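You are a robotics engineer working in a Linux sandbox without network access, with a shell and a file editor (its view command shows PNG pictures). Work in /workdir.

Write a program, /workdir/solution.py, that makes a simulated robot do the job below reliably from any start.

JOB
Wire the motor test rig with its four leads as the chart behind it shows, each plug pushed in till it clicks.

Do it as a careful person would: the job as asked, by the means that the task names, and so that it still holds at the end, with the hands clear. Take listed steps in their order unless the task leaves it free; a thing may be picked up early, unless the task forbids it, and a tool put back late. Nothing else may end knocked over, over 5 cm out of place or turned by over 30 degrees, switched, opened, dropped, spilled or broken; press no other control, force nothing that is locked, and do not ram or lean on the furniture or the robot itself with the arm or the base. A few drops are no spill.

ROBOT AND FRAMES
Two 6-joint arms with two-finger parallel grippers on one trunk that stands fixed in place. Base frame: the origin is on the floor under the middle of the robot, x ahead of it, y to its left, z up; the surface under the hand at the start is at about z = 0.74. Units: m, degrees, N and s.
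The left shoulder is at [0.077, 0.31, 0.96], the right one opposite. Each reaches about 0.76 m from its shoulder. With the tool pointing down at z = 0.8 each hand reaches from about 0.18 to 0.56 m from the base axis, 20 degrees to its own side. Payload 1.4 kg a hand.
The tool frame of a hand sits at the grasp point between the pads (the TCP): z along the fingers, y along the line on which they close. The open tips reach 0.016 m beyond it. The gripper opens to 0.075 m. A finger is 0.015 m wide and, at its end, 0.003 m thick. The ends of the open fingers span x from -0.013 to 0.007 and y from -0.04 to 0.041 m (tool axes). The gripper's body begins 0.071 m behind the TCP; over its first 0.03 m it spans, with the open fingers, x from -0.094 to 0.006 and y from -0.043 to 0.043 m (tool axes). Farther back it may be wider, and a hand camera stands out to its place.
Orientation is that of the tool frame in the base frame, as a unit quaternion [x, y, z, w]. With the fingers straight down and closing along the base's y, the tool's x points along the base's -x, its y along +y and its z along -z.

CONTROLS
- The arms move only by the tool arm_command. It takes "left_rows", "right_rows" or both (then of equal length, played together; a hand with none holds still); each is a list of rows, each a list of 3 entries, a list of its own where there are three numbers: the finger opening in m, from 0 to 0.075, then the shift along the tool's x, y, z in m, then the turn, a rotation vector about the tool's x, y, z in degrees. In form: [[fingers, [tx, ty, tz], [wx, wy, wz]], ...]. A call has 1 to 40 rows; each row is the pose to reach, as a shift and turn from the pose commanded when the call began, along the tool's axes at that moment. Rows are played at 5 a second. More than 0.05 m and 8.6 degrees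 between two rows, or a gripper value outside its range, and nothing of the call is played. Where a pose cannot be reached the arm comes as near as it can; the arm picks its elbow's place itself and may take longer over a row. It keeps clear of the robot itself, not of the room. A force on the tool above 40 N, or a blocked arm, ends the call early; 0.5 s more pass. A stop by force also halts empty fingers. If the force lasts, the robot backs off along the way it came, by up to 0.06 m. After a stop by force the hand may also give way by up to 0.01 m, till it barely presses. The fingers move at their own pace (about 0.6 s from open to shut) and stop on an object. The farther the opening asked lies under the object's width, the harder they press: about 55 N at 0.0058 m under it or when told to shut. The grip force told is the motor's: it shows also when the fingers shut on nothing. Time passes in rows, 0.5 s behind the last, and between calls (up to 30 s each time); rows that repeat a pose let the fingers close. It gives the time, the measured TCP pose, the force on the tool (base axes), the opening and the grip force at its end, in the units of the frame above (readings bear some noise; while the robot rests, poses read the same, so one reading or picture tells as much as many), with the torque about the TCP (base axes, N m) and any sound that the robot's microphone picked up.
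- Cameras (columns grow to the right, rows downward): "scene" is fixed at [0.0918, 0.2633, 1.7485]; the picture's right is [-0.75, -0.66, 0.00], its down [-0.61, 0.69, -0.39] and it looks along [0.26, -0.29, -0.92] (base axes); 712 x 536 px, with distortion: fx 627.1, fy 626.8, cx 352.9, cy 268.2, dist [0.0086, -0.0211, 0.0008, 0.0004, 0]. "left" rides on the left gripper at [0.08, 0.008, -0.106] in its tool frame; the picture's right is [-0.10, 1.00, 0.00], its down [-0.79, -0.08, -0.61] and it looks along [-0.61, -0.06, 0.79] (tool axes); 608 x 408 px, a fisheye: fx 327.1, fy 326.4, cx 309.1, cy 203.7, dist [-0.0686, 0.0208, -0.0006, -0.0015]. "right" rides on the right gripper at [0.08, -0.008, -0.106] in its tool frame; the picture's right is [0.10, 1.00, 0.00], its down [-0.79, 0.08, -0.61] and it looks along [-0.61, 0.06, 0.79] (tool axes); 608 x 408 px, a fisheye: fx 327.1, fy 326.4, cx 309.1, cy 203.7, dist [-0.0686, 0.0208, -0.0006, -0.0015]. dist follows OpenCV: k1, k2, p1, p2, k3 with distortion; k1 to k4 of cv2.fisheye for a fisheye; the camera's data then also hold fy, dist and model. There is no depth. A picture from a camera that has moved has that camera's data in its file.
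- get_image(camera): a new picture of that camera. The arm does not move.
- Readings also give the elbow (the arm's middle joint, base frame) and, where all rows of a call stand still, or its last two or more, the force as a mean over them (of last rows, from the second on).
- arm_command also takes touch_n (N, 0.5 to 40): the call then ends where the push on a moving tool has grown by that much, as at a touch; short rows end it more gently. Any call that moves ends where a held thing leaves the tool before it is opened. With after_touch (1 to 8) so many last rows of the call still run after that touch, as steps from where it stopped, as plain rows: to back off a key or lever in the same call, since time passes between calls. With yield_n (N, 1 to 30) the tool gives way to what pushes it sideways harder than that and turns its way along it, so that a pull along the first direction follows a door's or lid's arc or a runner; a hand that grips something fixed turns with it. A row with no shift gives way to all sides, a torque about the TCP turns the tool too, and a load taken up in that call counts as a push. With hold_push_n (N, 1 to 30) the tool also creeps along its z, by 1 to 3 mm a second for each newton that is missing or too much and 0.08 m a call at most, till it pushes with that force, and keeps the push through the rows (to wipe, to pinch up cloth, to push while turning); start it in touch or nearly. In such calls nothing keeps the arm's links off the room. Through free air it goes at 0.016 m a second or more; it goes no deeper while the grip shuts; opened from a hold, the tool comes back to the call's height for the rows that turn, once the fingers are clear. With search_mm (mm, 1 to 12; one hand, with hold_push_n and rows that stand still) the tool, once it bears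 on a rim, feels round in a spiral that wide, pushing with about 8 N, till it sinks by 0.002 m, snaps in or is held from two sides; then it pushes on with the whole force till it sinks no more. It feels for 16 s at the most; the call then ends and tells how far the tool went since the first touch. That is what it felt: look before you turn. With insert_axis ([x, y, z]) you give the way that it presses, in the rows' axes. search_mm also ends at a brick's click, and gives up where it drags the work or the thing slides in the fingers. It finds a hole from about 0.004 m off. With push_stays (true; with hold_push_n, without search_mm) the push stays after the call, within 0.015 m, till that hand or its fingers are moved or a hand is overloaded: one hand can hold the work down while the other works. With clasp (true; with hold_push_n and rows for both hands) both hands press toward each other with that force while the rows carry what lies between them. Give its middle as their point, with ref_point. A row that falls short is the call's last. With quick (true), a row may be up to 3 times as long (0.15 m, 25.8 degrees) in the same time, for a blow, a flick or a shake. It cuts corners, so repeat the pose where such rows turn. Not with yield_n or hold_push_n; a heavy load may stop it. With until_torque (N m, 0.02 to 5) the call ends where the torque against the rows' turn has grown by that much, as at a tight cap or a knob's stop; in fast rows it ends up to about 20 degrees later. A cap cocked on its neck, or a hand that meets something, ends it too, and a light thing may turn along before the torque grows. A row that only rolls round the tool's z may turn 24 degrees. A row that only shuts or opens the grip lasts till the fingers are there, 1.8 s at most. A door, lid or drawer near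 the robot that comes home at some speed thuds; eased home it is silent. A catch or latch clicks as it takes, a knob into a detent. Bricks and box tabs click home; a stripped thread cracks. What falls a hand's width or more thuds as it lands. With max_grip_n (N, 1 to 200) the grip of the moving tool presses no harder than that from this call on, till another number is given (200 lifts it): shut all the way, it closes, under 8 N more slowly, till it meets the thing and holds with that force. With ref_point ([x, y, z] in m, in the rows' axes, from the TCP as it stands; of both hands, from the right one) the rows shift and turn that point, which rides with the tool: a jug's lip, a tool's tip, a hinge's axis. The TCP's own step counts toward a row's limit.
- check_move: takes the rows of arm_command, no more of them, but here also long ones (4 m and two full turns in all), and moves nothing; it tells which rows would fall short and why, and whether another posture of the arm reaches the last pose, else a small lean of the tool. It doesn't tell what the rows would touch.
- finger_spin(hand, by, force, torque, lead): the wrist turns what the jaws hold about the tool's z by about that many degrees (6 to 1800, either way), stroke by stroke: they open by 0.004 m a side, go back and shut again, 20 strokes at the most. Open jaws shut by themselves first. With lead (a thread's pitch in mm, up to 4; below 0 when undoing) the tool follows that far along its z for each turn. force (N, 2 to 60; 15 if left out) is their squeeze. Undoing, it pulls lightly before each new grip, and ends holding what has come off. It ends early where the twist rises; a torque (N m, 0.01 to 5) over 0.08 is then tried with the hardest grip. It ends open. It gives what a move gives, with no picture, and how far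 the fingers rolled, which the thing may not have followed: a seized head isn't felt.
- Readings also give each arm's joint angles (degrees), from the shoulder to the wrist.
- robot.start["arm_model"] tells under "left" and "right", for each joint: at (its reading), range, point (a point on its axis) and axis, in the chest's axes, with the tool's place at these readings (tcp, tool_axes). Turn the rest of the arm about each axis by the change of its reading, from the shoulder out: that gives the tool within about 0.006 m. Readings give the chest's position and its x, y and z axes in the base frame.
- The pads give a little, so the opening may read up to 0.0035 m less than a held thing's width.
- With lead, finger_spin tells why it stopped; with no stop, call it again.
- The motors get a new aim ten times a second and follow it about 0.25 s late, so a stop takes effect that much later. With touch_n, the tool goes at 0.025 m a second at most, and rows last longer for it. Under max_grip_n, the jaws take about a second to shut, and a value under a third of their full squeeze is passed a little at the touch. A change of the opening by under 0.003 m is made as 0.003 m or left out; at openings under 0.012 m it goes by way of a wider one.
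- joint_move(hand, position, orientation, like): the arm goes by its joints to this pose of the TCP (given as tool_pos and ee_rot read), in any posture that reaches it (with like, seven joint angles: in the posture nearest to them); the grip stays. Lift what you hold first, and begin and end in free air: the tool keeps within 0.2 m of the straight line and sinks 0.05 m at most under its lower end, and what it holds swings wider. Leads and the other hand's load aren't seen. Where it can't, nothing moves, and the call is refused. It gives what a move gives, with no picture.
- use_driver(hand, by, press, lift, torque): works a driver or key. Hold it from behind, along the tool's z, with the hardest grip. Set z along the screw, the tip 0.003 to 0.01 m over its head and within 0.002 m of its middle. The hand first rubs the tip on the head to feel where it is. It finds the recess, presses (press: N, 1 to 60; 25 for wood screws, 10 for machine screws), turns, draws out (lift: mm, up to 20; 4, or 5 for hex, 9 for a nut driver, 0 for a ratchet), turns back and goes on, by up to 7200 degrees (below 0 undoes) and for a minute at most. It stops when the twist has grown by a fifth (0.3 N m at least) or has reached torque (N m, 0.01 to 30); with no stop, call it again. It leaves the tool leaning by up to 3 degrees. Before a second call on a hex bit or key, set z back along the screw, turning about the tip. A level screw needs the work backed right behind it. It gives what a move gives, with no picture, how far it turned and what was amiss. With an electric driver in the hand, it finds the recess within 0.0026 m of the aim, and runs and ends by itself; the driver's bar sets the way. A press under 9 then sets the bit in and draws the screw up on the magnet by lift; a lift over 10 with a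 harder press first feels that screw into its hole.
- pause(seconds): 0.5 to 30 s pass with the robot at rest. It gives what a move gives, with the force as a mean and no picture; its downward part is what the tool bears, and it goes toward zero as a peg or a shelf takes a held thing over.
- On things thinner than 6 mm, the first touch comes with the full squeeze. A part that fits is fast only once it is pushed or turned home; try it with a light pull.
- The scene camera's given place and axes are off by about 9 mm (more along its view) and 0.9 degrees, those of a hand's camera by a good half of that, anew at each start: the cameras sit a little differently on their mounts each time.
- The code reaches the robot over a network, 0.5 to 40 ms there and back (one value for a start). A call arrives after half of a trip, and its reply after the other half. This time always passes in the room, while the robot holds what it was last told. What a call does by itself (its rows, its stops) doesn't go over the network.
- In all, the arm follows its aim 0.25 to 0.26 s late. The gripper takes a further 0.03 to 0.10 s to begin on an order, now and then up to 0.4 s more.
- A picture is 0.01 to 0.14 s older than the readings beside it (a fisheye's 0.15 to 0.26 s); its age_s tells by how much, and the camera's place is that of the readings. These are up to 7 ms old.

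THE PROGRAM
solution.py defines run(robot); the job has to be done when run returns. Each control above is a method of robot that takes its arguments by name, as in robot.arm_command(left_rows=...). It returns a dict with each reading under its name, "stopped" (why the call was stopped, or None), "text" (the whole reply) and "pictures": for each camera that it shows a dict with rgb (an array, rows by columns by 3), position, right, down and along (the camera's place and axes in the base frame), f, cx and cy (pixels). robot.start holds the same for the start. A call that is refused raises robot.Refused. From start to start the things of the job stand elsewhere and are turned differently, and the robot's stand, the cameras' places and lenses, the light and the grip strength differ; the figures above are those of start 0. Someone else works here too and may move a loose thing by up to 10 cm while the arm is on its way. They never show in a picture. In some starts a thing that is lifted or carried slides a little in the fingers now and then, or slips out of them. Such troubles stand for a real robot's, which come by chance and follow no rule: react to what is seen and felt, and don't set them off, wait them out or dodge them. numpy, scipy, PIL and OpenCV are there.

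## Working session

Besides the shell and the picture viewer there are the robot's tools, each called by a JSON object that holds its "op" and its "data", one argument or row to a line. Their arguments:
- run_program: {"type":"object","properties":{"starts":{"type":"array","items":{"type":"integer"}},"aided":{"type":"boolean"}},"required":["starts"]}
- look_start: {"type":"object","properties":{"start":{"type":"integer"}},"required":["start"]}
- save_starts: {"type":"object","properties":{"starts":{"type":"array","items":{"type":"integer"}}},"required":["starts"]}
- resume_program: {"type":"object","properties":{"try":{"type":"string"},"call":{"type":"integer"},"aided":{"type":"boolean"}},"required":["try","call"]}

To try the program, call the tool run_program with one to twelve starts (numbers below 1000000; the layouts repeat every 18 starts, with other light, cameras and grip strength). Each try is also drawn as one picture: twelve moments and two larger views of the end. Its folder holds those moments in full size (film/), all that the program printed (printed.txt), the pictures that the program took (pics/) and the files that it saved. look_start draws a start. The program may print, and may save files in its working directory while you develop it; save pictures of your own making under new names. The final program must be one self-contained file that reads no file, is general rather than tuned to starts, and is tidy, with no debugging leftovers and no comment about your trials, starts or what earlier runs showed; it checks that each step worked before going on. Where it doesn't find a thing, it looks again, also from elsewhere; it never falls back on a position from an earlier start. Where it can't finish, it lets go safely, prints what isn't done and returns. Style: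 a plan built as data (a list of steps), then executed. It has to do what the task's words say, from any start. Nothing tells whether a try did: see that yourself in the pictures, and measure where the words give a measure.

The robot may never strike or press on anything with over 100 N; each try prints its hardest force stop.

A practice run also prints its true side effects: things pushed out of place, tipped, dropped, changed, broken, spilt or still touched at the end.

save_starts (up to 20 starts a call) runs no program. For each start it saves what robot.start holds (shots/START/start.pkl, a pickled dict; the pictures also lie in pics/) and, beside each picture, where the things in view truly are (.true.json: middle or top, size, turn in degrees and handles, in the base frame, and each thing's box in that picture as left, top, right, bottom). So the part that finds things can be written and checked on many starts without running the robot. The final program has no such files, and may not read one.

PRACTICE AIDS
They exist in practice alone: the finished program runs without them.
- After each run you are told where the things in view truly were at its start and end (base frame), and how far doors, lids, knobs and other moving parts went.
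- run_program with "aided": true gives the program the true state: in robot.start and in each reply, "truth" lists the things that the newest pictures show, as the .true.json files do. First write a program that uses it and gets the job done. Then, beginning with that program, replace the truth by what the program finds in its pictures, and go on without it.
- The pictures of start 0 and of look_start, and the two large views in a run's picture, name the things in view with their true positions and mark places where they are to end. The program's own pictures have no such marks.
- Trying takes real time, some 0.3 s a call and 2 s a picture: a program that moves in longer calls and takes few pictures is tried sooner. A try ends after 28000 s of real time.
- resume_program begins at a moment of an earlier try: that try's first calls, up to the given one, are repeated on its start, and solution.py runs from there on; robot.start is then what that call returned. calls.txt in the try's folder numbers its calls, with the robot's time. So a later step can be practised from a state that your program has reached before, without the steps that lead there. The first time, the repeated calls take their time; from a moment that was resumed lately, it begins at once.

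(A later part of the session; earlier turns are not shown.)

View /workdir/runs/038_start1001/film.png

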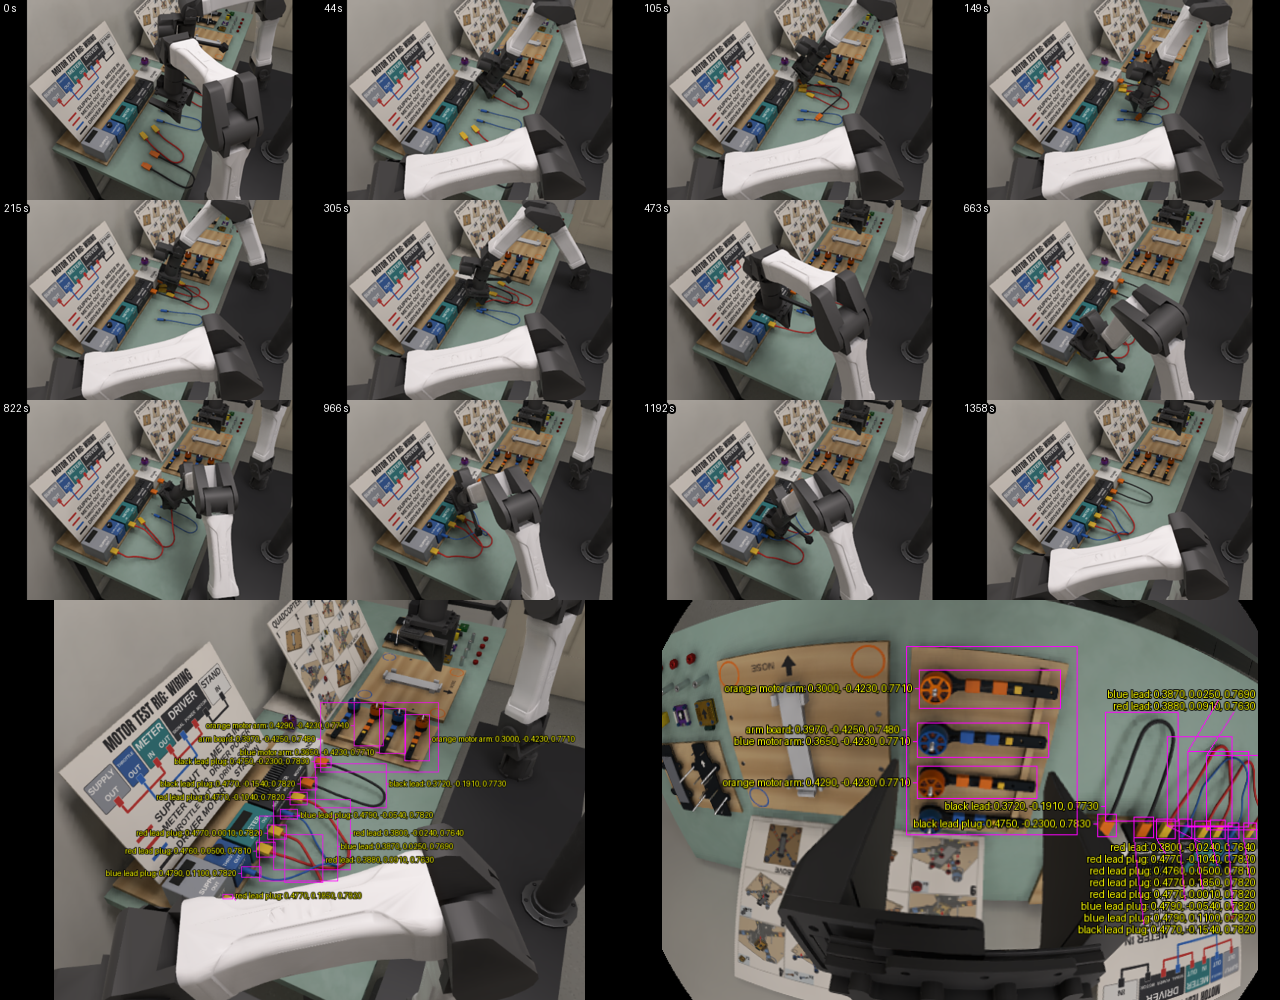

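```bash
cd /workdir && sed -n 620,1130p solution.py
```

```text
    """Refine `place` on the plug's edges: pose, covariance, and the share of the edges that agree with it."""
    for reach in (5, 3, 2, 2):
        *edges, weight = plug_evidence(view, camera, kind, place, reach, hand)
        if weight.sum() < 5:
            return guess, cover, 0.0
        step, rest = fit(lambda step: edge_errors(view, camera, guess, step, *edges) * weight[:, None] / EDGE_NOISE,
                         np.r_[difference(place, guess), 0], block_diag(cover, 0.4 ** 2), 0.3 * reach / EDGE_NOISE)
        place = nudged(guess, step[:6])
    errors = edge_errors(view, camera, guess, step, *edges)[:, 0]
    return place, rest[:6, :6], float(np.mean((weight > 0.15) & (np.abs(errors) < 0.8)))


def fit_held(view, mount, kind, taken, opening):
    """A picture says little about a held plug's distance, so that is left nearly as it is in the pose `taken`.

    Sheen can take the colour off the plug's top, so a fit that explains only its rear face counts for less.
    """
    ray, axes = unit(taken[:3, 3] - mount[:3, 3]), taken[:3, :3]
    across, cover = np.eye(3) - np.outer(ray, ray), spread((1 if kind.round else 6, 5, 1.5), (0.003, 0.0007, 0.003))
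    cover[:3, :3] = axes @ cover[:3, :3] @ axes.T
    cover[3:, 3:] = across @ cover[3:, 3:] @ across + 0.0015 ** 2 * np.outer(ray, ray)
    hits = []
    for start in (taken, rough_plug(view, mount, kind, taken, cover, opening)):
        place, _, share = fine_plug(view, mount, kind, taken, cover, start, opening)
        over_top = apply(inverse(place), mount[:3, 3])[2] - kind.body[2] / 2
        hits.append((place, share * (1 if over_top > 0.005 else 0.6)))
    return max(hits, key=lambda hit: hit[1])


def find_held(view, mount, kind, taken, opening):
    """A plug that was gripped in the pose `taken` (tool frame) may have swung round between the pads since.

    Gives that pose brought up to date, the pose as it is seen, and the share of the plug's edges that agree with it.
    """
    best = (taken, *fit_held(view, mount, kind, taken, opening))
    if best[2] > 0.8:
        return best
    swung = [pose(turn("y", angle), PINCH) @ pose(None, -PINCH) @ taken
             for angle in (-12, 12, -24, 24, -36, 36, -50, 50)]
    other = max(((guess, *fit_held(view, mount, kind, guess, opening)) for guess in swung), key=lambda hit: hit[2])
    return other if other[2] > best[2] + 0.1 else best


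def hidden_share(view, kind, place):
    """How much of the top of a held flat plug is hidden by something of another colour."""
    top = [[(along * -kind.body[0], across * kind.body[1], kind.body[2] / 2) for along in np.linspace(0.3, 0.95, 6)]
           for across in np.linspace(-0.42, 0.42, 15)]
    return float(np.mean(sample(tint(view.rgb, kind.hue), view.project(apply(place, top))) < 0.15))


def find_seated(view, kind, home):
    """How far a plug stands out of the socket at `home`: None if that isn't in sight, infinite if there is no plug."""
    if not view.shows(view.project(apply(home, list(product((0, -0.02, -0.045), (-0.012, 0.012), (0,)))))).all():
        return None
    points, _, normals, lengths = plug_edges(view, view.pose, kind, home, None)
    rear, gaps = points[:, 0] < -0.012, np.arange(-0.004, 0.016, 0.001)
    colour = np.minimum(tint(view.rgb, kind.hue) * view.rgb.max(axis=-1) / np.median(view.grey), 1)
    pixels = view.project(apply(home, points[rear] - gaps[:, None, None] * (1, 0, 0)))
    contrast = sample(colour, pixels - 1.5 * normals[rear]) - sample(colour, pixels + 1.5 * normals[rear])
    scores = np.average(contrast, axis=1, weights=lengths[rear])
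    if scores.max() < 0.3:
        return np.inf
    step = np.r_[0, 0, 0, -max(gaps[scores.argmax()], 0), 0, 0, 0]
    for reach in (3, 2, 2):
        points, found, normals, weight = plug_evidence(view, view.pose, kind, nudged(home, step[:6]), reach, None)
        weight = (weight * (points[:, 0] < -0.012) / 0.6)[:, None]
        step = fit(lambda step: edge_errors(view, view.pose, home, step, points, found, normals) * weight, step,
                   block_diag(spread((1, 1.5, 3), (0.004, 0.0005, 0.0003)), 0.3 ** 2), 0.5 * reach)[0]
    return -step[3]


def silhouette(view, parts, place, grow=0):
    mask = np.zeros(view.grey.shape, np.uint8)
    for part in parts:
        cv2.fillConvexPoly(mask, part.cover(view, inverse(view.pose) @ place), 1)
    return cv2.dilate(mask, np.ones((2 * grow + 1, 2 * grow + 1))) > 0


def cord_likeness(view, kind):
    """How much each pixel looks like this kind's cord; a black one is whatever is dull and much darker than around."""
    if kind.cord_hue:
        return likeness(view.rgb, kind.cord_hue)
    around = cv2.medianBlur(np.clip(view.grey, 0, 255).astype(np.uint8), 25) + 12.0
    dark = np.clip(2.5 * np.log(around / (view.grey + 12)) - 0.7, 0, 1)
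    return (dark * np.exp(-(tones(view.rgb)[..., :2] ** 2).sum(-1) / 0.47 ** 2)).astype(np.float32)


def lying(kind, x, y, heading, level=0.0):
    """The pose of a plug that lies flat on this level with the middle of its body at this place."""
    return pose(turn("z", heading), (x, y, level + kind.body[2] / 2)) @ pose(None, (kind.body[0] / 2, 0, 0))


def best_lying(view, kind, colour, cord, spots, level):
    """Of all headings and these pixels for its middle, the one that fits a plug best: score and pose."""
    middle = view.on_level(spots.mean(axis=0), level + kind.body[2] / 2)[0]
    shifts = (spots - view.project(middle))[:, None]
    tail = np.outer(np.arange(-0.052, -0.037, 0.002), (1, 0, 0))
    best = (0.0, None)
    for heading in range(0, 360, 12):
        place = lying(kind, *middle[:2], heading, level)
        eye = apply(inverse(place), view.pose[:3, 3])
        points, tangents, outline, part = showing_edges(plug_parts(kind), eye, 0.003)
        use = outline & (part <= (0 if kind.round else 1))
        pixels, normals = edge_normals(view, inverse(view.pose) @ place, points[use], tangents[use])
        inner, outer = (sample(colour, pixels + way * 1.8 * normals + shifts) for way in (-1, 1))
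        scores = (inner - 0.6 * outer).mean(1) + 0.25 * sample(cord, view.project(apply(place, tail)) + shifts).mean(1)
        if scores.max() > best[0]:
            found = view.on_level(spots[scores.argmax()], middle[2])[0]
            best = (scores.max(), lying(kind, *found[:2], heading, level))
    return best


def find_plugs(view, kind, region, level=0.0):
    """The plugs of a kind in this region of a picture, about so high up: score, pose and covariance, best first."""
    colour = likeness(view.rgb, kind.hue) * region
    cord = cv2.dilate(cord_likeness(view, kind), np.ones((3, 3)))
    found = []
    while len(found) < 6:
        depth = cv2.distanceTransform((colour > 0.5).astype(np.uint8), cv2.DIST_L2, 3)
        _, deepest, _, peak = cv2.minMaxLoc(depth)
        if deepest < 2.8:
            break
        blobs = cv2.connectedComponents((depth > 0.55 * deepest).astype(np.uint8))[1]
        blob = blobs == blobs[peak[::-1]]
        spots = np.argwhere(blob)[:, ::-1].astype(float)
        score, place = best_lying(view, kind, colour, cord, spots[::1 + len(spots) // 500], level)
        if score > 0.5:
            place, doubt, _ = fine_plug(view, view.pose, kind, place, LYING_DOUBT * (6 if level else 1), place)
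            found.append((score, place, doubt))
            blob = silhouette(view, plug_parts(kind), place, 1)
        colour[blob] = 0
        colour[peak[::-1]] = 0
    return sorted(found, key=lambda hit: -hit[0])


# ---------------------------------------------------------------- the arms

class Chain:
    """An arm's kinematics over its six joints, in the base frame; angles in degrees."""

    def __init__(self, model, chest):
        self.chest = chest
        self.moving = [i for i, axis in enumerate(model["axis"]) if np.linalg.norm(axis) > 0.5]
        self.rest = np.array(model["at"])[self.moving]
        self.limits = np.array(model["range"])[self.moving]
        self.points = apply(chest, model["point"])[self.moving]
        axes = np.array(model["axis"])[self.moving] @ chest[:3, :3].T
        self.axes = axes / np.linalg.norm(axes, axis=1, keepdims=True)
        tool_axes = Rotation.from_matrix(np.array(model["tool_axes"]).T).as_matrix()
        self.tool = chest @ pose(tool_axes, model["tcp"])

    def unfold(self, angles):
        """The tool's pose, and each joint's axis and a point on it."""
        frame, axes, points = np.eye(4), [], []
        for point, axis, angle in zip(self.points, self.axes, np.radians(angles - self.rest)):
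            axes.append(frame[:3, :3] @ axis)
            points.append(apply(frame, point))
            rotation = rotation_of(axis * angle)
            frame = frame @ pose(rotation, point - rotation @ point)
        return frame @ self.tool, axes, points

    def forward(self, angles):
        """The tool's pose, and how it turns and shifts with each joint (per degree)."""
        tool, axes, points = self.unfold(angles)
        return tool, np.radians(np.c_[axes, np.cross(axes, tool[:3, 3] - points)].T)

    def body_room(self, angles):
        """How far the wrist and the hand's camera are from meeting the beam that carries the shoulders."""
        tool, _, points = self.unfold(angles)
        offsets = apply(inverse(self.chest), [points[4], apply(tool, (0.079, 0, -0.125))]) - (0.127, 0, -0.138)
        return (np.hypot(offsets[:, 0], offsets[:, 2]) - (0.159, 0.061)).min()

    def solve(self, goal, start, margins=0.0):
        """Joint angles in range that reach the goal, or else its place rather than its turn; and whether they do."""
        low, high = self.limits[:, 0] + margins, self.limits[:, 1] - margins
        angles, weight = np.clip(start, low, high), np.array([0.04, 0.04, 0.04, 1, 1, 1])
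        for _ in range(40):
            tool, slopes = self.forward(angles)
            error, free = difference(goal, tool), np.ones(6, bool)
            if np.abs(error).max() < 3e-5:
                return angles, True
            for _ in range(3):
                weighted = slopes * weight[:, None] * free
                step = np.linalg.solve(weighted.T @ weighted + 1e-10 * np.eye(6), weighted.T @ (error * weight))
                free &= np.where(step > 0, angles < high, angles > low)
            if np.abs(step * free).max() < 1e-4:
                break
            angles = np.clip(angles + step / max(1, np.abs(step).max() / 15), low, high)
        return angles, False


# Where the rig is first looked for, and how far off joints (degrees), rig and camera mount (radians, metres) may be.
BENCH = np.array([0.50, -0.02, 0.74])
DOUBTS = np.r_[1.5, 1.5, 1.5, 2.0, 2.0, 2.0, np.radians([0.3, 0.3, 1.5]), 0.03, 0.05, 0.004,
               np.radians([0.35, 0.35, 0.35]), 0.005, 0.005, 0.005]
STIFFNESS = np.radians([80, 80, 80, 10, 10, 10])  # N m a degree
EASY_POSTURE = np.array([-20.0, 35, 100, 30, 90, 0])
# How near to its ends a joint may go at all, and how near before that is awkward.
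JOINT_STOPS, JOINT_MARGINS = np.array([2, 2, 12, 1.5, 2, 1.5]), np.array([4, 4, 16, 3, 4, 3])


class Friction:
    """How far each joint rests from its command: `centre - band` after turning forward, else `centre + band`."""

    def __init__(self):
        self.values = np.c_[np.zeros(6), [0.35, 1.4, 1.1, 0.8, 0.7, 0.85]]
        self.cover = np.array([np.diag([doubt, doubt]) ** 2 for doubt in (0.1, 0.4, 0.3, 0.2, 0.15, 0.15)])

    def lead(self, ways):
        """How far the command has to run ahead of joints that turn these ways."""
        return ways * self.values[:, 1] - self.values[:, 0]

    def learn(self, travel, ways, lead, sliding):
        drift = np.minimum(0.04 * np.sqrt(travel) + 0.03, 0.3) * np.array([0.3, 1, 1, 0.5, 0.4, 0.4])
        self.cover += drift[:, None, None] ** 2 * np.diag([0.3, 1.0])
        surprise = lead - self.lead(ways)
        for j in np.flatnonzero(sliding | (ways * surprise > 0)):
            slopes = np.array([-1.0, ways[j]])
            gain = self.cover[j] @ slopes / (slopes @ self.cover[j] @ slopes + 0.02 ** 2)
            self.values[j] += gain * surprise[j]
            self.cover[j] -= np.outer(gain, slopes @ self.cover[j])
        self.values[:, 1] = np.clip(self.values[:, 1], 0.1, 3.0)

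    def reset_centre(self, doubt):
        self.values[:, 0] = 0
        self.cover = np.array([np.diag([doubt, 0.25]) ** 2] * 6)


class Setback(Exception):
    """Something didn't go as planned; the step is begun again from a new look."""


class Arm:
    """One arm with its camera. Poses are true ones in the rig frame, as far as the pictures have taught them.

    `errors` holds what is being learnt: the joints' offsets, the rig's place, the camera's place on the hand, and
    the place of the plug that the hand is about to take.
    """

    def __init__(self, robot, side, heard):
        self.robot, self.side, self.heard, self.outward = robot, side, heard, 1 if side == "left" else -1
        start = robot.start
        self.chain = Chain(start["arm_model"][side], pose(np.array(start["chest axes"]).T, start["chest position"]))
        self.read(start)
        self.command, self.grip, self.seen_at = self.angles, min(self.opening, 0.075), self.angles
        self.friction, self.adrift = Friction(), True
        view = View(start["pictures"][side])
        self.nominal_mount = inverse(self.chain.forward(self.angles)[0]) @ view.reported
        self.errors, self.cover = np.zeros(24), block_diag(np.diag(DOUBTS ** 2), LYING_DOUBT)
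        self.watched, self.knows_rig = np.eye(4), False
        self.find_fingers(view)

    def read(self, reply):
        tool = pose(Rotation.from_quat(reply[self.side + "_ee_rot"]).as_matrix(), reply[self.side + "_tool_pos"])
        self.angles = self.chain.solve(tool, np.array(reply[self.side + "_joint angles"])[self.chain.moving])[0]
        self.opening = reply[self.side + "_opening"]
        self.listen(reply)

    def listen(self, reply):
        self.heard.update(re.findall("[a-z]+", str(reply.get("heard") or "")))

    # ---- where things are

    def rig(self, errors):
        return nudged(pose(None, BENCH), errors[6:12])

    def tool_for(self, errors):
        return inverse(self.rig(errors)) @ self.chain.forward(self.angles + errors[:6])[0]

    def mount_for(self, errors):
        return nudged(self.nominal_mount, errors[12:18])

    def camera_for(self, errors):
        return self.tool_for(errors) @ self.mount_for(errors)

    def plug_for(self, errors):
        return nudged(self.watched, errors[18:])

    @property
    def tool(self):
        return self.tool_for(self.errors)

    @property
    def mount(self):
        return self.mount_for(self.errors)

    def angles_for(self, goal, near):
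        return self.chain.solve(self.rig(self.errors) @ goal, near + self.errors[:6], JOINT_STOPS)[0] - self.errors[:6]

    def strain(self, goal):
        """How awkward a pose is for this arm: 0 with room to spare, 1 or more where it is out of reach."""
        angles, reached = self.chain.solve(self.rig(self.errors) @ goal, EASY_POSTURE * [self.outward, 1, 1, 1, 1, 1])
        room = np.minimum(angles - self.chain.limits[:, 0], self.chain.limits[:, 1] - angles)
        tight = max((1 - room / JOINT_MARGINS).max(), -self.chain.body_room(angles) / 0.012)
        return float(np.exp(tight)) if reached else np.inf

    # ---- looking

    def learn(self, predict, measure):
        """Correct the errors by a pose that `measure(guess, covariance)` finds; it gives None where it finds none."""
        guess = predict(self.errors)
        slopes = np.array([difference(predict(self.errors + probe), guess) / 1e-4 for probe in 1e-4 * np.eye(24)]).T
        before = slopes @ self.cover @ slopes.T
        found = measure(guess, before)
        if found is None:
            return False
        gain = self.cover @ slopes.T @ np.linalg.inv(before)
        self.errors = self.errors + gain @ difference(found[0], guess)
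        for _ in range(2):
            self.errors += gain @ difference(found[0], predict(self.errors))
        self.cover = self.cover - gain @ (before - found[1]) @ gain.T
        return True

    def find_fingers(self, view):
        def measure(guess, cover):
            mount, rest, share = find_mount(view, guess, cover, self.opening)
            return (mount, rest) if share > 0.45 else None
        return self.learn(self.mount_for, measure)

    def find_rig(self, view):
        def measure(guess, cover):
            if np.trace(cover[3:, 3:]) < 0.015 ** 2:
                camera, rest, view.marks = fine_camera(view, guess, cover, guess)
            if len(view.marks) < 5:
                camera, rest, view.marks = fine_camera(view, guess, cover, rough_camera(view, guess, cover))
            return (camera, rest) if len(view.marks) >= 3 else None
        return self.learn(self.camera_for, measure)

    def watch(self, place, doubt):
        self.watched, self.errors[18:] = place, 0
        self.cover = block_diag(self.cover[:18, :18], doubt)

    def find_plug(self, view, kind, least):
        """Find the watched plug again. Seen from several heights it is placed in space, and it steadies the hand."""
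        def measure(guess, cover):
            rough = rough_plug(view, np.eye(4), kind, guess, cover + spread(3, 0.002))
            place, rest, share = fine_plug(view, np.eye(4), kind, guess, cover, rough)
            return (place, rest) if share > least else None
        self.cover[18:, 18:] += spread(0.7, 0.0003)
        return self.learn(lambda errors: inverse(self.camera_for(errors)) @ self.plug_for(errors), measure)

    def look(self, fingers=False):
        """Take a picture and work out where it was taken from."""
        reply = self.robot.get_image(camera=self.side)
        self.listen(reply)
        view = View(reply["pictures"][self.side])
        self.cover[:6, :6] += np.diag(0.04 ** 2 + 0.06 ** 2 * np.minimum(np.abs(self.angles - self.seen_at), 30))
        self.seen_at = self.angles
        if fingers:
            self.find_fingers(view)
        view.free &= ~hand_mask(view, self.mount, self.opening)
        self.find_rig(view)
        view.pose = self.camera_for(self.errors)
        return view

    def forget_rig(self):
        self.errors[:12] = 0
        self.cover = block_diag(np.diag(DOUBTS[:12] ** 2), self.cover[12:, 12:])

    # ---- moving

    def rows_between(self, last, command):
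        """Joint commands that lead from one to the other in steps short enough for a row."""
        step = difference(self.chain.forward(command)[0], self.chain.forward(last)[0])
        if np.linalg.norm(step[3:]) < 0.048 and np.degrees(np.linalg.norm(step[:3])) < 8.3:
            return [command]
        middle = (last + command) / 2
        return self.rows_between(last, middle) + self.rows_between(middle, command)

    def send(self, commands):
        """Play joint commands as rows. Gives None if they ran to their end, else the reply that says otherwise."""
        steps = [step for pair in zip([self.command] + commands, commands) for step in self.rows_between(*pair)]
        for first in range(0, len(steps), 40):
            origin = inverse(self.chain.forward(self.command)[0])
            shifts = [origin @ self.chain.forward(step)[0] for step in steps[first:first + 40]]
            turns = [Rotation.from_matrix(shift[:3, :3]).as_rotvec(degrees=True) for shift in shifts]
            rows = [[self.grip, shift[:3, 3].tolist(), vector.tolist()] for shift, vector in zip(shifts, turns)]
            try:
                reply = self.robot.arm_command(**{self.side + "_rows": rows})
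            except self.robot.Refused as refusal:
                raise Setback(f"a move was refused: {refusal}") from refusal
            self.read(reply)
            if reply["stopped"] or "out of reach" in reply["text"]:
                self.command, self.adrift = self.angles, True
                self.friction.reset_centre(1.0)
                return reply
            self.command = steps[first:first + 40][-1]
        return None

    def anchor(self):
        """Rows build on the last command, which is known only roughly after a stop; a move by joints sets it afresh."""
        tool = self.chain.forward(self.command)[0]
        like = np.zeros(7)
        like[self.chain.moving] = self.command
        try:
            self.read(self.robot.joint_move(hand=self.side, position=tool[:3, 3].tolist(), like=like.tolist(),
                                            orientation=Rotation.from_matrix(tool[:3, :3]).as_quat().tolist()))
        except self.robot.Refused:
            return
        self.adrift = False
        self.friction.reset_centre(0.15)

    def play(self, track, rest=3, daring=1.0, free=True):
        """Take the joints along this track, with the command leading them as their friction asks."""
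        start = self.angles
        lead, ways, turned_at, commands = self.command - start, np.zeros(6), start, []
        for before, after in zip([start] + track, track):
            new_ways = np.where(np.abs(after - before) > 0.02, np.sign(after - before), ways)
            turned_at, ways = np.where(new_ways != ways, before, turned_at), new_ways
            wanted = self.friction.lead(ways)
            lead = np.where(ways != 0, wanted - (1 - daring) * np.clip(wanted - lead, -2, 2) / 2, lead)
            commands.append(after + lead)
        amiss = self.send(commands + commands[-1:] * rest)
        if amiss and amiss["stopped"]:
            raise Setback(f"the {self.side} arm was stopped")
        if free and not amiss:
            self.friction.learn(np.abs(self.angles - start), ways, self.command - self.angles,
                                ways * (self.angles - turned_at) > 0.1)

    def follow(self, goals, pace=0.03, **manner):
        """Move straight through these poses at `pace` metres a row."""
        track, here = [self.angles], self.tool
        for goal in goals:
            step = difference(goal, here)
            count = int(max(np.linalg.norm(step[3:]) / pace, np.degrees(np.linalg.norm(step[:3])) / 6)) + 1
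            for part in np.arange(1, count + 1) / count:
                track.append(self.angles_for(nudged(here, part * step), track[-1]))
            here = goal
        self.play(track[1:], **manner)

    def travel(self, goal, level, pace=0.03):
        """Rise to this level, cross over and come down to the goal."""
        up, over = (shifted(place, z=max(0, level - place[2, 3])) for place in (self.tool, goal))
        self.follow([up, up, over, over, goal], pace)
        if self.adrift and goal[2, 3] > 0.2:
            self.anchor()
        self.settle(goal, 0.02)
        if distance(self.tool, goal) > 0.03:
            raise Setback(f"the {self.side} hand didn't get where it was sent")

    def settle(self, goal, within):
        """Top up a move through free air till the hand rests at the goal or gets no nearer."""
        gap = np.inf
        while within < distance(self.tool, goal) < 0.8 * gap:
            gap = distance(self.tool, goal)
            self.follow([goal], rest=2, daring=0.85)

    def dab(self, goal, free=False):
        """Draw back and creep forward to the goal, every joint arriving from one side so that it rests exactly."""
        end = self.angles_for(goal, self.angles)
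        begin = self.angles_for(shifted(goal, x=-0.012), end)
        run_up = np.where(end >= begin, 1, -1) * np.maximum(0, 0.5 - np.abs(end - begin) / 2)
        clear = self.angles_for(shifted(self.tool, x=-0.006), self.angles)
        creep = [begin + (end - begin) * part - run_up * max(0, 1 - 2 * part) for part in np.linspace(0, 1, 9)]
        self.play([clear, clear, creep[0]] + creep, rest=1, free=free)

    def pressing(self, goal, point, force):
        """The command under which the soft joints rest at the goal while `point` (tool axes) exerts this force."""
        angles = self.angles_for(goal, self.angles)
        ways = np.clip((self.angles_for(shifted(goal, x=0.002 * np.sign(force[0])), angles) - angles) / 0.05, -1, 1)
        tool, slopes = self.chain.forward(angles + self.errors[:6])
        push = self.rig(self.errors)[:3, :3] @ force
        torques = np.degrees(slopes).T @ np.r_[np.cross(tool[:3, :3] @ point, push), push]
        return angles + self.friction.lead(ways) + torques / STIFFNESS

    def push(self, goal, point, force):
        """Exert this force for a moment, and ease off again."""
        force = np.array(force, float)
        light, firm = self.pressing(goal, point, force / abs(force[0])), self.pressing(goal, point, force)
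        self.send(list(np.linspace(light, firm, int(abs(force[0]) / 5) + 2)) + [firm, firm, light, light])

    def fingers(self, opening):
        self.grip = opening
        self.send([self.command] * 4)


# ---------------------------------------------------------------- the table

CELL = 0.002
CORNER = np.array([-0.34, -0.34])
GRID = CORNER + CELL * np.stack(np.mgrid[:170, :340], axis=-1)

HANGING_HEIGHT = 0.02

# What the hand keeps clear of, as ranges of x, y and z: the rig, its base, and whatever stands to the right of it.
FIXTURES = [((0.0, 0.2), (right, left), (0, top)) for left, right, top, _, _ in MODULES] + [
    ((-0.006, 0.2), (-0.262, 0.262), (0, 0.012)), ((0.025, 0.2), (-0.262, 0.262), (0, 0.13)),
    ((-0.24, 0.1), (-0.6, -0.308), (0, 0.02)), ((-0.24, 0.1), (-0.6, -0.318), (0, 0.062))]


def socket_pose(socket):
    return pose(None, (0, SOCKETS[socket], SOCKET_HEIGHT))


def cells(points):
    index = np.clip(np.rint((points[..., :2] - CORNER) / CELL).astype(int), 0, np.array(GRID.shape[:2]) - 1)
    return index[..., 0], index[..., 1]


def clearances(blocked):
    """For each cell, how far away the nearest blocked one is."""
    return CELL * np.minimum(cv2.distanceTransform((~blocked).astype(np.uint8), cv2.DIST_L2, 5), 50)


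@dataclass(eq=False)
class Plug:
    """One end of a lead. It is `fresh` if it has been seen since the last thing was moved."""
    kind: Kind
    lead: str
    pose: np.ndarray = None
    doubt: np.ndarray = None
```

```bash
cd /workdir && sed -n 1130,1560p solution.py
```

```text
    doubt: np.ndarray = None
    fresh: bool = False

    def update(self, place, doubt):
        """Note where the plug is seen. Half hidden it may seem turned end for end; it isn't if it lies where it did."""
        middle = (-self.kind.body[0] / 2, 0, 0)
        if self.pose is None or self.pose[:3, 0] @ place[:3, 0] > -0.9 or np.linalg.norm(
                apply(place, middle) - apply(self.pose, middle)) > 0.015:
            self.pose, self.doubt = place, doubt
        self.fresh = True

    def footprint(self):
        local = apply(inverse(self.pose), np.dstack([GRID, np.zeros(GRID.shape[:2])]))
        along, width = local[..., 0], np.where(local[..., 0] > 0, self.kind.nose[1], self.kind.body[1])
        return (along > -self.kind.body[0]) & (along < self.kind.nose[0]) & (np.abs(local[..., 1]) < width / 2)


class Table:
    """What is known of the loose plugs, the cords and the sockets that have been filled."""

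    def __init__(self, leads):
        self.plugs = [Plug(kind, lead) for lead, kind in leads.items() for _ in range(2)]
        self.seated = {}  # the plug in each socket
        self.cords = {kind: np.zeros(GRID.shape[:2], bool) for kind in KINDS}

    def seat(self, plug, socket):
        self.plugs = [other for other in self.plugs if other is not plug]
        self.seated[socket], plug.pose = plug, socket_pose(socket)

    def unseat(self, socket):
        self.plugs.append(self.seated.pop(socket))

    def other_end(self, plug):
        return next(other for other in [*self.plugs, *self.seated.values()]
                    if other.lead == plug.lead and other is not plug)

    def entangled(self, plug):
        """Whether this plug's lead lies loose, with its cord over or under that of another loose lead."""
        band = clearances(self.cords[plug.kind]) < 0.0055
        parts = cv2.connectedComponents(band.astype(np.uint8))[1]
        tail = apply(plug.pose, np.outer(np.arange(-0.09, -0.035, 0.005), (1, 0, 0)))
        own = band & np.isin(parts, parts[cells(tail)])
        return self.other_end(plug) in self.plugs and any(
            (own & self.cords[other.kind]).sum() > 8 for other in self.plugs if other.kind is not plug.kind)

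    def disturbed(self):
        for plug in self.plugs:
            plug.fresh = False

    def region(self, view, level, nearest):
        """The part of a picture that shows this level before the rig, up to x = `nearest`, without the seated plugs."""
        floor = view.on_level(np.mgrid[:view.width, :view.height].T, level).reshape(view.height, view.width, 3)
        region = (view.free & (floor[..., 0] < nearest) & (floor[..., 0] > -0.33) & (np.abs(floor[..., 1]) < 0.31)
                  & (np.abs(floor[..., 1] - view.pose[1, 3]) < 0.25))
        for plug in self.seated.values():
            region &= ~silhouette(view, plug_parts(plug.kind), plug.pose, 3)
        return region

    def find_hanging(self, plug, views):
        """Look in these pictures for a plug that a cord holds up in the air."""
        hits = []
        for view in views:
            region = self.region(view, HANGING_HEIGHT, 0.0)
            for other in self.plugs:
                if other.kind is plug.kind and other.lead != plug.lead:
                    region &= ~silhouette(view, plug_parts(other.kind), other.pose, 5)
            hits += find_plugs(view, plug.kind, region, HANGING_HEIGHT)
        if hits:
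            plug.update(*max(hits, key=lambda hit: hit[0])[1:])

    def take_in(self, view):
        """Bring plugs and cords up to date from a picture taken from above."""
        region = self.region(view, 0.005, -0.008)
        inner = cv2.erode(region.astype(np.uint8), np.ones((7, 7))) > 0
        bodies = np.zeros(region.shape, bool)
        for kind in KINDS:
            known = [plug for plug in self.plugs if plug.kind is kind]
            found = [hit[1:] for hit in find_plugs(view, kind, region)] if known else []
            self.match(known, [hit for hit in found if shows_whole(view, inner, kind, hit[0])],
                       lambda place: shows_whole(view, inner, kind, place))
            for place, _ in found:
                bodies |= silhouette(view, plug_parts(kind)[0 if kind.round else 2:], place, 2)
        pixels = view.project(np.dstack([GRID, np.full(GRID.shape[:2], 0.003)]))
        seen = view.shows(pixels) & (sample(region.astype(np.float32), pixels) > 0.9)
        for kind in KINDS:
            self.cords[kind][seen] = sample(cord_likeness(view, kind) * ~bodies, pixels)[seen] > 0.4

    @staticmethod
    def match(known, found, in_sight):
        """Give each pose that was found to the plug that it most likely belongs to."""
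        def cost(plug, place):
            if plug.pose is None:
                return 0.02 ** 2
            gap = distance(plug.pose, place)
            return gap ** 2 + (0 if gap < 0.02 or in_sight(plug.pose) else 0.1 ** 2)

        costs = np.array([[cost(plug, place) for place, _ in found] for plug in known]).reshape(len(known), len(found))
        for row, column in zip(*linear_sum_assignment(costs + 1e-6 * np.arange(len(found)))):
            known[row].update(*found[column])

    def pair_up(self, kind):
        """Sort the four plugs of two leads of one colour into pairs by following their cords; the left pair first."""
        plugs = [plug for plug in self.plugs if plug.kind is kind]
        if len(plugs) < 4:
            return
        toll = np.where(self.cords[kind], 0.01, 1.0)
        index = np.arange(toll.size).reshape(toll.shape)
        a, b = np.r_[index[1:].ravel(), index[:, 1:].ravel()], np.r_[index[:-1].ravel(), index[:, :-1].ravel()]
        tails = [index[cells(apply(plug.pose, (-0.04, 0, 0)))] for plug in plugs]
        graph = csr_matrix((np.minimum(toll.flat[a], toll.flat[b]), (a, b)), shape=(toll.size, toll.size))
        gaps = dijkstra(graph, directed=False, indices=tails)[:, tails]
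        pairs = min((((0, 1), (2, 3)), ((0, 2), (1, 3)), ((0, 3), (1, 2))), key=lambda two: gaps[two[0]] + gaps[two[1]])
        pairs = sorted(pairs, key=lambda pair: -sum(plugs[i].pose[1, 3] for i in pair))
        for lead, (a, b) in zip([plug.lead for plug in plugs[::2]], pairs):
            plugs[a].lead = plugs[b].lead = lead


def shows_whole(view, region, kind, place):
    """Whether both ends of a plug's body lie in this region of the picture."""
    pixels = view.project(apply(place, [[(0, 0, 0), (-kind.body[0], 0, 0)]]))
    return bool((view.shows(pixels) & (sample(region.astype(np.float32), pixels) > 0.5)).all())


# ---------------------------------------------------------------- choosing how to take a plug

@dataclass(frozen=True)
class Hold:
    """A way to take a lying plug: the hand's lean, its place along the plug, and whether it faces the cord.

    Fingers that come down turned by `skew` turn the plug with them as they shut.
    """
    pitch: float
    along: float
    price: float
    backward: bool = False
    skew: float = 0.0

    @property
    def on_body(self):
        return self.along > -0.03

    def width(self, kind):
        return kind.body[1] if self.on_body else 0.008

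    def tool(self, kind, place, aside=0.0):
        """The tool at a plug in this place: upright, and with its fingertips no lower than the plug's underside."""
        lean, dip = np.radians(self.pitch), np.clip(np.degrees(-place[2, 0]), -5, 10)
        middle = apply(place, (self.along, 0, 0))
        middle[2] = max(middle[2] - kind.body[2] / 2, -0.0008)
        height = 0.0014 + FINGER[0][0] * np.cos(lean) + FINGER_BACK * np.sin(lean)
        return (pose(turn("yz", (dip, heading_of(place))), middle)
                @ hand_pose((0, aside, height), self.pitch, 180 * self.backward + self.skew))


PLUGGING_HOLDS = [Hold(38, -0.0238, 0.0), Hold(44, -0.0245, 0.05), Hold(32, -0.0228, 0.08),
                  Hold(38, -0.0238, 0.3, skew=13), Hold(38, -0.0238, 0.3, skew=-13)]
CARRYING_HOLDS = [Hold(25, -0.020, 0.0), Hold(0, -0.015, 0.02), Hold(0, -0.013, 0.06, True),
                  Hold(25, -0.044, 0.15), Hold(0, -0.043, 0.15), Hold(0, -0.038, 0.2, True),
                  Hold(25, -0.07, 0.6), Hold(25, -0.1, 0.9)]
# How much wider than the plug the fingers open, and how far off its middle they come down.
STRADDLES = [(0.020, 0), (0.013, 0), (0.008, 0), (0.014, 0.0035), (0.014, -0.0035)]
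NEARLY_SHUT = 0.004
HANGING_REACH = 0.2
CAMERA_HOUSING = ((0.062, 0.108), (-0.026, 0.026), (-0.135, -0.092))
# Where a springy cord lets a plug lie still beside the lead's other end: how far aside, behind and turned away.
RESTING = [(0.14, 0.075, 43), (0.155, 0.087, 50), (0.17, 0.098, 56), (0.185, 0.11, 62), (0.2, 0.12, 68)]
BRUSH, DETOUR, CROSSING, RETRY, HOPELESS = 0.15, 0.9, 1.0, 0.4, 3.5


@dataclass
class Grasp:
    plug: Plug
    arm: Arm
    hold: Hold
    aside: float
    opening: float
    cost: float
    socket: str = None  # the socket that the plug goes straight into
    target: np.ndarray = None  # or else the place where it is laid down
    entry: float = None  # how far to the left the fingers come down shut, if they have to brush a cord aside
    in_loop: bool = False  # whether the plug lies inside the loop of a finished lead
    entangled: bool = False  # whether its cord crosses that of another loose lead

    def tool(self, place):
        return self.hold.tool(self.plug.kind, place, self.aside)


@lru_cache(None)
def hand_points(opening, whole=True):
    """Points along the edges of the fingers and, for the whole hand, of their rail and the camera; in tool axes."""
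    parts = gripper(opening) + [block(*CAMERA_HOUSING)] if whole else gripper(opening)[:-1]
    return np.concatenate([np.linspace(a, b, 7) for part in parts for a, b in part.ends])


def risk(clearance):
    return np.exp(-clearance / 0.002)


class Surroundings:
    """The room round one plug: to other plugs, to cords that lie or hang, and to all that stands higher."""

    def __init__(self, table, plug):
        self.kind, nothing = plug.kind, [np.zeros(GRID.shape[:2], bool)]
        others = [other.footprint() for other in table.plugs if other is not plug and other.pose is not None]
        self.plugs = clearances(np.any(others + nothing, axis=0))
        self.cords = clearances(np.any([table.cords[other.kind] for other in table.plugs] + nothing, axis=0))
        self.strands = np.array([SOCKETS[socket] for socket, other in table.seated.items() if other is not plug])
        self.loops = [(SOCKETS[a], SOCKETS[b]) for a, b in product(table.seated, repeat=2)
                      if SOCKETS[a] < SOCKETS[b] and table.seated[a].lead == table.seated[b].lead]
        self.boxes = np.array(FIXTURES + [((-length, 0), (y - half, y + half), (0, SOCKET_HEIGHT + 0.006))
                                          for y in self.strands for length, half in ((0.03, 0.011), (0.042, 0.004))])

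    def headroom(self, points):
        return np.maximum(self.boxes[..., 0] - points[:, None], points[:, None] - self.boxes[..., 1]).max(-1).min()

    def strand_room(self, points):
        """How near the lower ones of these points come to the cords that hang straight out from the filled sockets."""
        low = points[(points[:, 2] < SOCKET_HEIGHT + 0.004) & (points[:, 0] > -HANGING_REACH)]
        return np.abs(low[:, 1, None] - self.strands).min(initial=0.1)

    def in_loop(self, place):
        return any(right < apply(place, (-0.02, 0, 0))[1] < left for right, left in self.loops)

    def needs_brush(self, tool, opening):
        fingers = np.concatenate([hand_points(round(opening * part, 4), False) for part in (1, 0.5, 0)])
        return self.strand_room(apply(tool, fingers)) < 0.008

    def grasp_risk(self, place, hold, extra, aside):
        """The risk of fingers that come down like this hitting something, or of a cord getting between them."""
        tool = hold.tool(self.kind, place, aside)
        points = apply(tool, hand_points(round(hold.width(self.kind) + extra, 4)))
        low = points[points[:, 2] < tool[2, 3] - 0.005]
        local = apply(inverse(place), low)
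        inside = 0.006 if hold.on_body else 0.009
        swept = [apply(place, local * (1, part, 1))[np.abs(local[:, 1] * part) > inside] for part in (1, 0.75, 0.5)]
        cords = self.cords[cells(np.concatenate(swept))].min(initial=1.0)
        play = extra / 2 - abs(aside) - 0.012 * abs(np.sin(np.radians(hold.skew)))
        return (risk(play) + risk(self.plugs[cells(low)].min()) + 0.4 * risk(cords)
                + 2 * risk(self.headroom(points) - 0.001) + BRUSH * risk(self.strand_room(points)))

    def best_straddle(self, place, hold):
        cost, extra, aside = min((self.grasp_risk(place, hold, *straddle), *straddle) for straddle in STRADDLES)
        return cost + hold.price, hold.width(self.kind) + extra, aside

    def best_entry(self, grasp):
        """Where shut fingers can come down between the hanging cords; None if none is in the open fingers' way."""
        tool = grasp.tool(grasp.plug.pose)

        def cost(aside):
            points = apply(shifted(tool, y=aside, z=0.013), hand_points(NEARLY_SHUT, False))
            outside = not self.strands.min() < tool[1, 3] + aside < self.strands.max()
            return (4 * abs(aside) + np.exp(-self.strand_room(points) / 0.012) + 0.35 * outside
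                    + 2 * risk(self.headroom(points)))

        return min(np.arange(-0.06, 0.061, 0.004), key=cost) if self.needs_brush(tool, grasp.opening) else None

    def crowding(self, place):
        patch = np.array([(x, y, 0) for x in np.arange(-0.036, 0.013, 0.004) for y in np.arange(-0.02, 0.021, 0.004)])
        index = cells(apply(place, patch))
        return risk(self.plugs[index].min()) + risk(self.cords[index]).mean() ** 0.5


def plugging_grasps(arms, around, plug, place, socket):
    """The ways to take a plug that lies at `place` such that the same arm can put it into the socket."""
    for hold in PLUGGING_HOLDS:
        cost, opening, aside = around.best_straddle(place, hold)
        for arm in arms:
            strains = [arm.strain(hold.tool(plug.kind, place)),
                       arm.strain(replace(hold, skew=0).tool(plug.kind, socket_pose(socket)))]
            if max(strains) < 1:
                yield Grasp(plug, arm, hold, aside, opening, cost + sum(strains), socket=socket)


def resting_places(plug, other_end):
    """Poses on the table in which a plug stays when it is let go, and what speaks against each."""
    level = pose(turn("z", heading_of(other_end.pose)), other_end.pose[:3, 3] * (1, 1, 0))
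    natural = np.sign(apply(inverse(level), plug.pose[:3, 3])[1])
    for (aside, behind, away), side, slack in product(RESTING, (1, -1), (0, -0.015, 0.015)):
        place = level @ pose(turn("z", side * away), (slack - behind, side * aside, plug.kind.body[2] / 2))
        if -0.26 < place[0, 3] < -0.05 and abs(place[1, 3]) < 0.26:
            yield place, CROSSING * (side != natural) + 5 * abs(slack)


def handy_spots(arms, around, plug, other_end, socket):
    """Places to lay a plug so that it can be taken for its socket, each with its cost; the best first."""
    spots = []
    for place, cost in resting_places(plug, other_end):
        onward = min((grasp.cost for grasp in plugging_grasps(arms, around, plug, place, socket)), default=np.inf)
        spots.append((cost + onward + around.crowding(place) + distance(place, plug.pose), place))
    return sorted(spots, key=lambda spot: spot[0])


def carrying_grasps(arms, around, plug, spots):
    """The ways to take a plug and lay it on the best of these spots that the hand can reach."""
    for hold, arm in product(CARRYING_HOLDS, arms):
        strain = arm.strain(hold.tool(plug.kind, plug.pose))
        if strain < 1:
            cost, opening, aside = around.best_straddle(plug.pose, hold)
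            for onward, place in spots:
                if arm.strain(hold.tool(plug.kind, place)) < 0.5:
                    yield Grasp(plug, arm, hold, aside, opening, DETOUR + cost + strain + 0.5 * onward, target=place)
                    break


def choose_grasp(arms, table, plugs, socket, failed):
    """The best way to bring one of these plugs to the socket, or at least nearer to it.

    Of two loose ends the one nearer to the socket leads the way, so that the other trails without the cord looping.
    """
    def price(grasp):
        other_end = table.other_end(grasp.plug)
        behind = other_end in table.plugs and (
            abs(grasp.plug.pose[1, 3] - SOCKETS[socket]) > abs(other_end.pose[1, 3] - SOCKETS[socket]) + 0.02)
        return grasp.cost + CROSSING * behind + RETRY * sum(
            (plug is grasp.plug) * (1 + (hold == grasp.hold)) / 2 for plug, hold in failed
            if (hold in PLUGGING_HOLDS) == (grasp.target is None))

    rooms = {plug: Surroundings(table, plug) for plug in plugs}
    grasps = [grasp for plug in plugs for grasp in plugging_grasps(arms, rooms[plug], plug, plug.pose, socket)]
    if min(map(price, grasps), default=np.inf) > DETOUR:
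        for plug, around in rooms.items():
            spots = handy_spots(arms, around, plug, table.other_end(plug), socket)
            grasps += carrying_grasps(arms, around, plug, spots)
    grasp = min((grasp for grasp in grasps if grasp.cost < HOPELESS), key=price, default=None)
    if grasp is not None:
        grasp.entry, grasp.in_loop = rooms[grasp.plug].best_entry(grasp), rooms[grasp.plug].in_loop(grasp.plug.pose)
        grasp.entangled = table.entangled(grasp.plug)
    return grasp


def fallback_place(table, grasp, place):
    """Where to lay down a plug that is held at `place`: where it lay before, unless its whole lead has come along."""
    plug, around = grasp.plug, Surroundings(table, grasp.plug)
    if plug.pose[0, 3] < -0.01 and (distance(place, plug.pose) < 0.15 or table.other_end(plug) not in table.plugs):
        return plug.pose
    spots = [lying(plug.kind, x, place[1, 3] + aside, 0)
             for x, aside in product(np.arange(-0.12, -0.05, 0.02), np.arange(-0.03, 0.031, 0.01))]
    return min(spots, key=lambda spot: around.crowding(spot) + distance(spot, place)
               + min(grasp.arm.strain(grasp.tool(spot)), 2))


def room_making_move(plugs, middle):
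    """The next plug and place that bring the left of these two plugs onto the line y = `middle`, well forward.

    None if it is there already, or far enough away.
    """
    def sleeve(plug):
        return apply(plug.pose, (-0.03, 0, 0)) - (0, middle, 0)

    if len(plugs) < 2:
        return None
    right, left = sorted(plugs, key=lambda plug: sleeve(plug)[1])
    if abs(sleeve(left)[1]) > 0.08 or abs(sleeve(left)[1]) < 0.008 and sleeve(left)[0] > -0.125:
        return None
    plug, aside = (right, -0.058) if sleeve(right)[1] > -0.047 else (left, 0.0)
    place = pose(turn("z", 0.6 * heading_of(plug.pose)), (np.clip(sleeve(plug)[0], -0.112, -0.1), middle + aside, 0))
    return plug, place @ pose(None, (0.03, 0, plug.kind.body[2] / 2))


# ---------------------------------------------------------------- handling a plug

EMPTY_LEVEL, CARRY_LEVEL, HANGING_LEVEL = 0.115, 0.09, 0.33
LOOP_EXIT = -0.04
WIDE_OPEN = 0.07
CLICKS = {"snap", "click"}
PROBE_FORCE = 15
# The pushes that seat a plug, as x, y and z; the later ones rock it.
SEATING_FORCES = [(26, 0, 0), (29, 0, 0), (31, 0, -3), (31, 0, 3), (32, 3, 0), (32, -3, 0)]
PULLING_FORCES = (6, 12, 18, 24, 30)
# Where round the socket's seen middle the nose is tried, as y and z.
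SEEK = 0.0008 * np.array([(0, 0), (0, 0), (0, -1), (0, 1), (1, 0), (-1, 0), (0, -2), (0, 2), (2, 0), (-2, 0)])


class Handling:
    """One plug's way from the table into a socket, or to a better place on the table."""

    def __init__(self, table, grasp):
        self.table, self.grasp = table, grasp
        self.arm, self.plug, self.kind = grasp.arm, grasp.plug, grasp.plug.kind
        self.taken = self.held = None  # the plug's pose in the tool frame: as it was gripped, and as last seen

    @property
    def place(self):
        return self.arm.tool @ self.held

    def tool_for(self, place):
        return place @ inverse(self.held)

    def see_lying(self, least=0.3):
        """Look at the plug on the table again; tells whether it is there. It may have been nudged since."""
        arm, view = self.arm, self.arm.look()
        found = arm.find_plug(view, self.kind, max(least, 0.6))
        if not found:
            doubt = arm.cover[18:, 18:]
            arm.watch(self.plug.pose, doubt + spread((2, 2, 5), (0.002, 0.004, 0.001)))
            found = arm.find_plug(view, self.kind, least)
            if not found:
                arm.watch(self.plug.pose, doubt)
        self.plug.pose = arm.plug_for(arm.errors)
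        return found

    def see_held(self):
        self.check_grip()
        view = self.arm.look()
        self.taken, self.held, share = find_held(view, self.arm.mount, self.kind, self.taken, self.arm.opening)
        if not self.kind.round and hidden_share(view, self.kind, self.place) > 0.15:
            raise Setback("a cord is caught between the fingers")
        if share < 0.4:
            raise Setback("the plug doesn't sit well in the fingers")
        if self.grasp.target is None and not 24 < np.degrees(np.arcsin(self.held[2, 0])) < 60:
            raise Setback("the plug has swung round in the fingers")

    def check_grip(self):
        width = self.grasp.hold.width(self.kind)
        if not width - (0.0036 if self.grasp.hold.on_body else 0.006) < self.arm.opening < width + 0.0015:
            raise Setback("the fingers don't hold the plug as they should")

    def above(self, height, aside=0.0):
        return shifted(self.grasp.tool(self.plug.pose), y=aside, z=height)

    def approach(self):
        """Bring the open fingers just over the plug, brushing aside any cord that hangs there."""
        arm, grasp = self.arm, self.grasp
        arm.grip = grasp.opening
        arm.travel(self.above(0.07), EMPTY_LEVEL)
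        arm.watch(self.plug.pose, self.plug.doubt + spread(2, 0.0015))
        if grasp.entry is None:
            if not self.see_lying():
                raise Setback("the plug isn't where it was seen")
            arm.follow([self.above(0.016)], pace=0.014)
        else:
```

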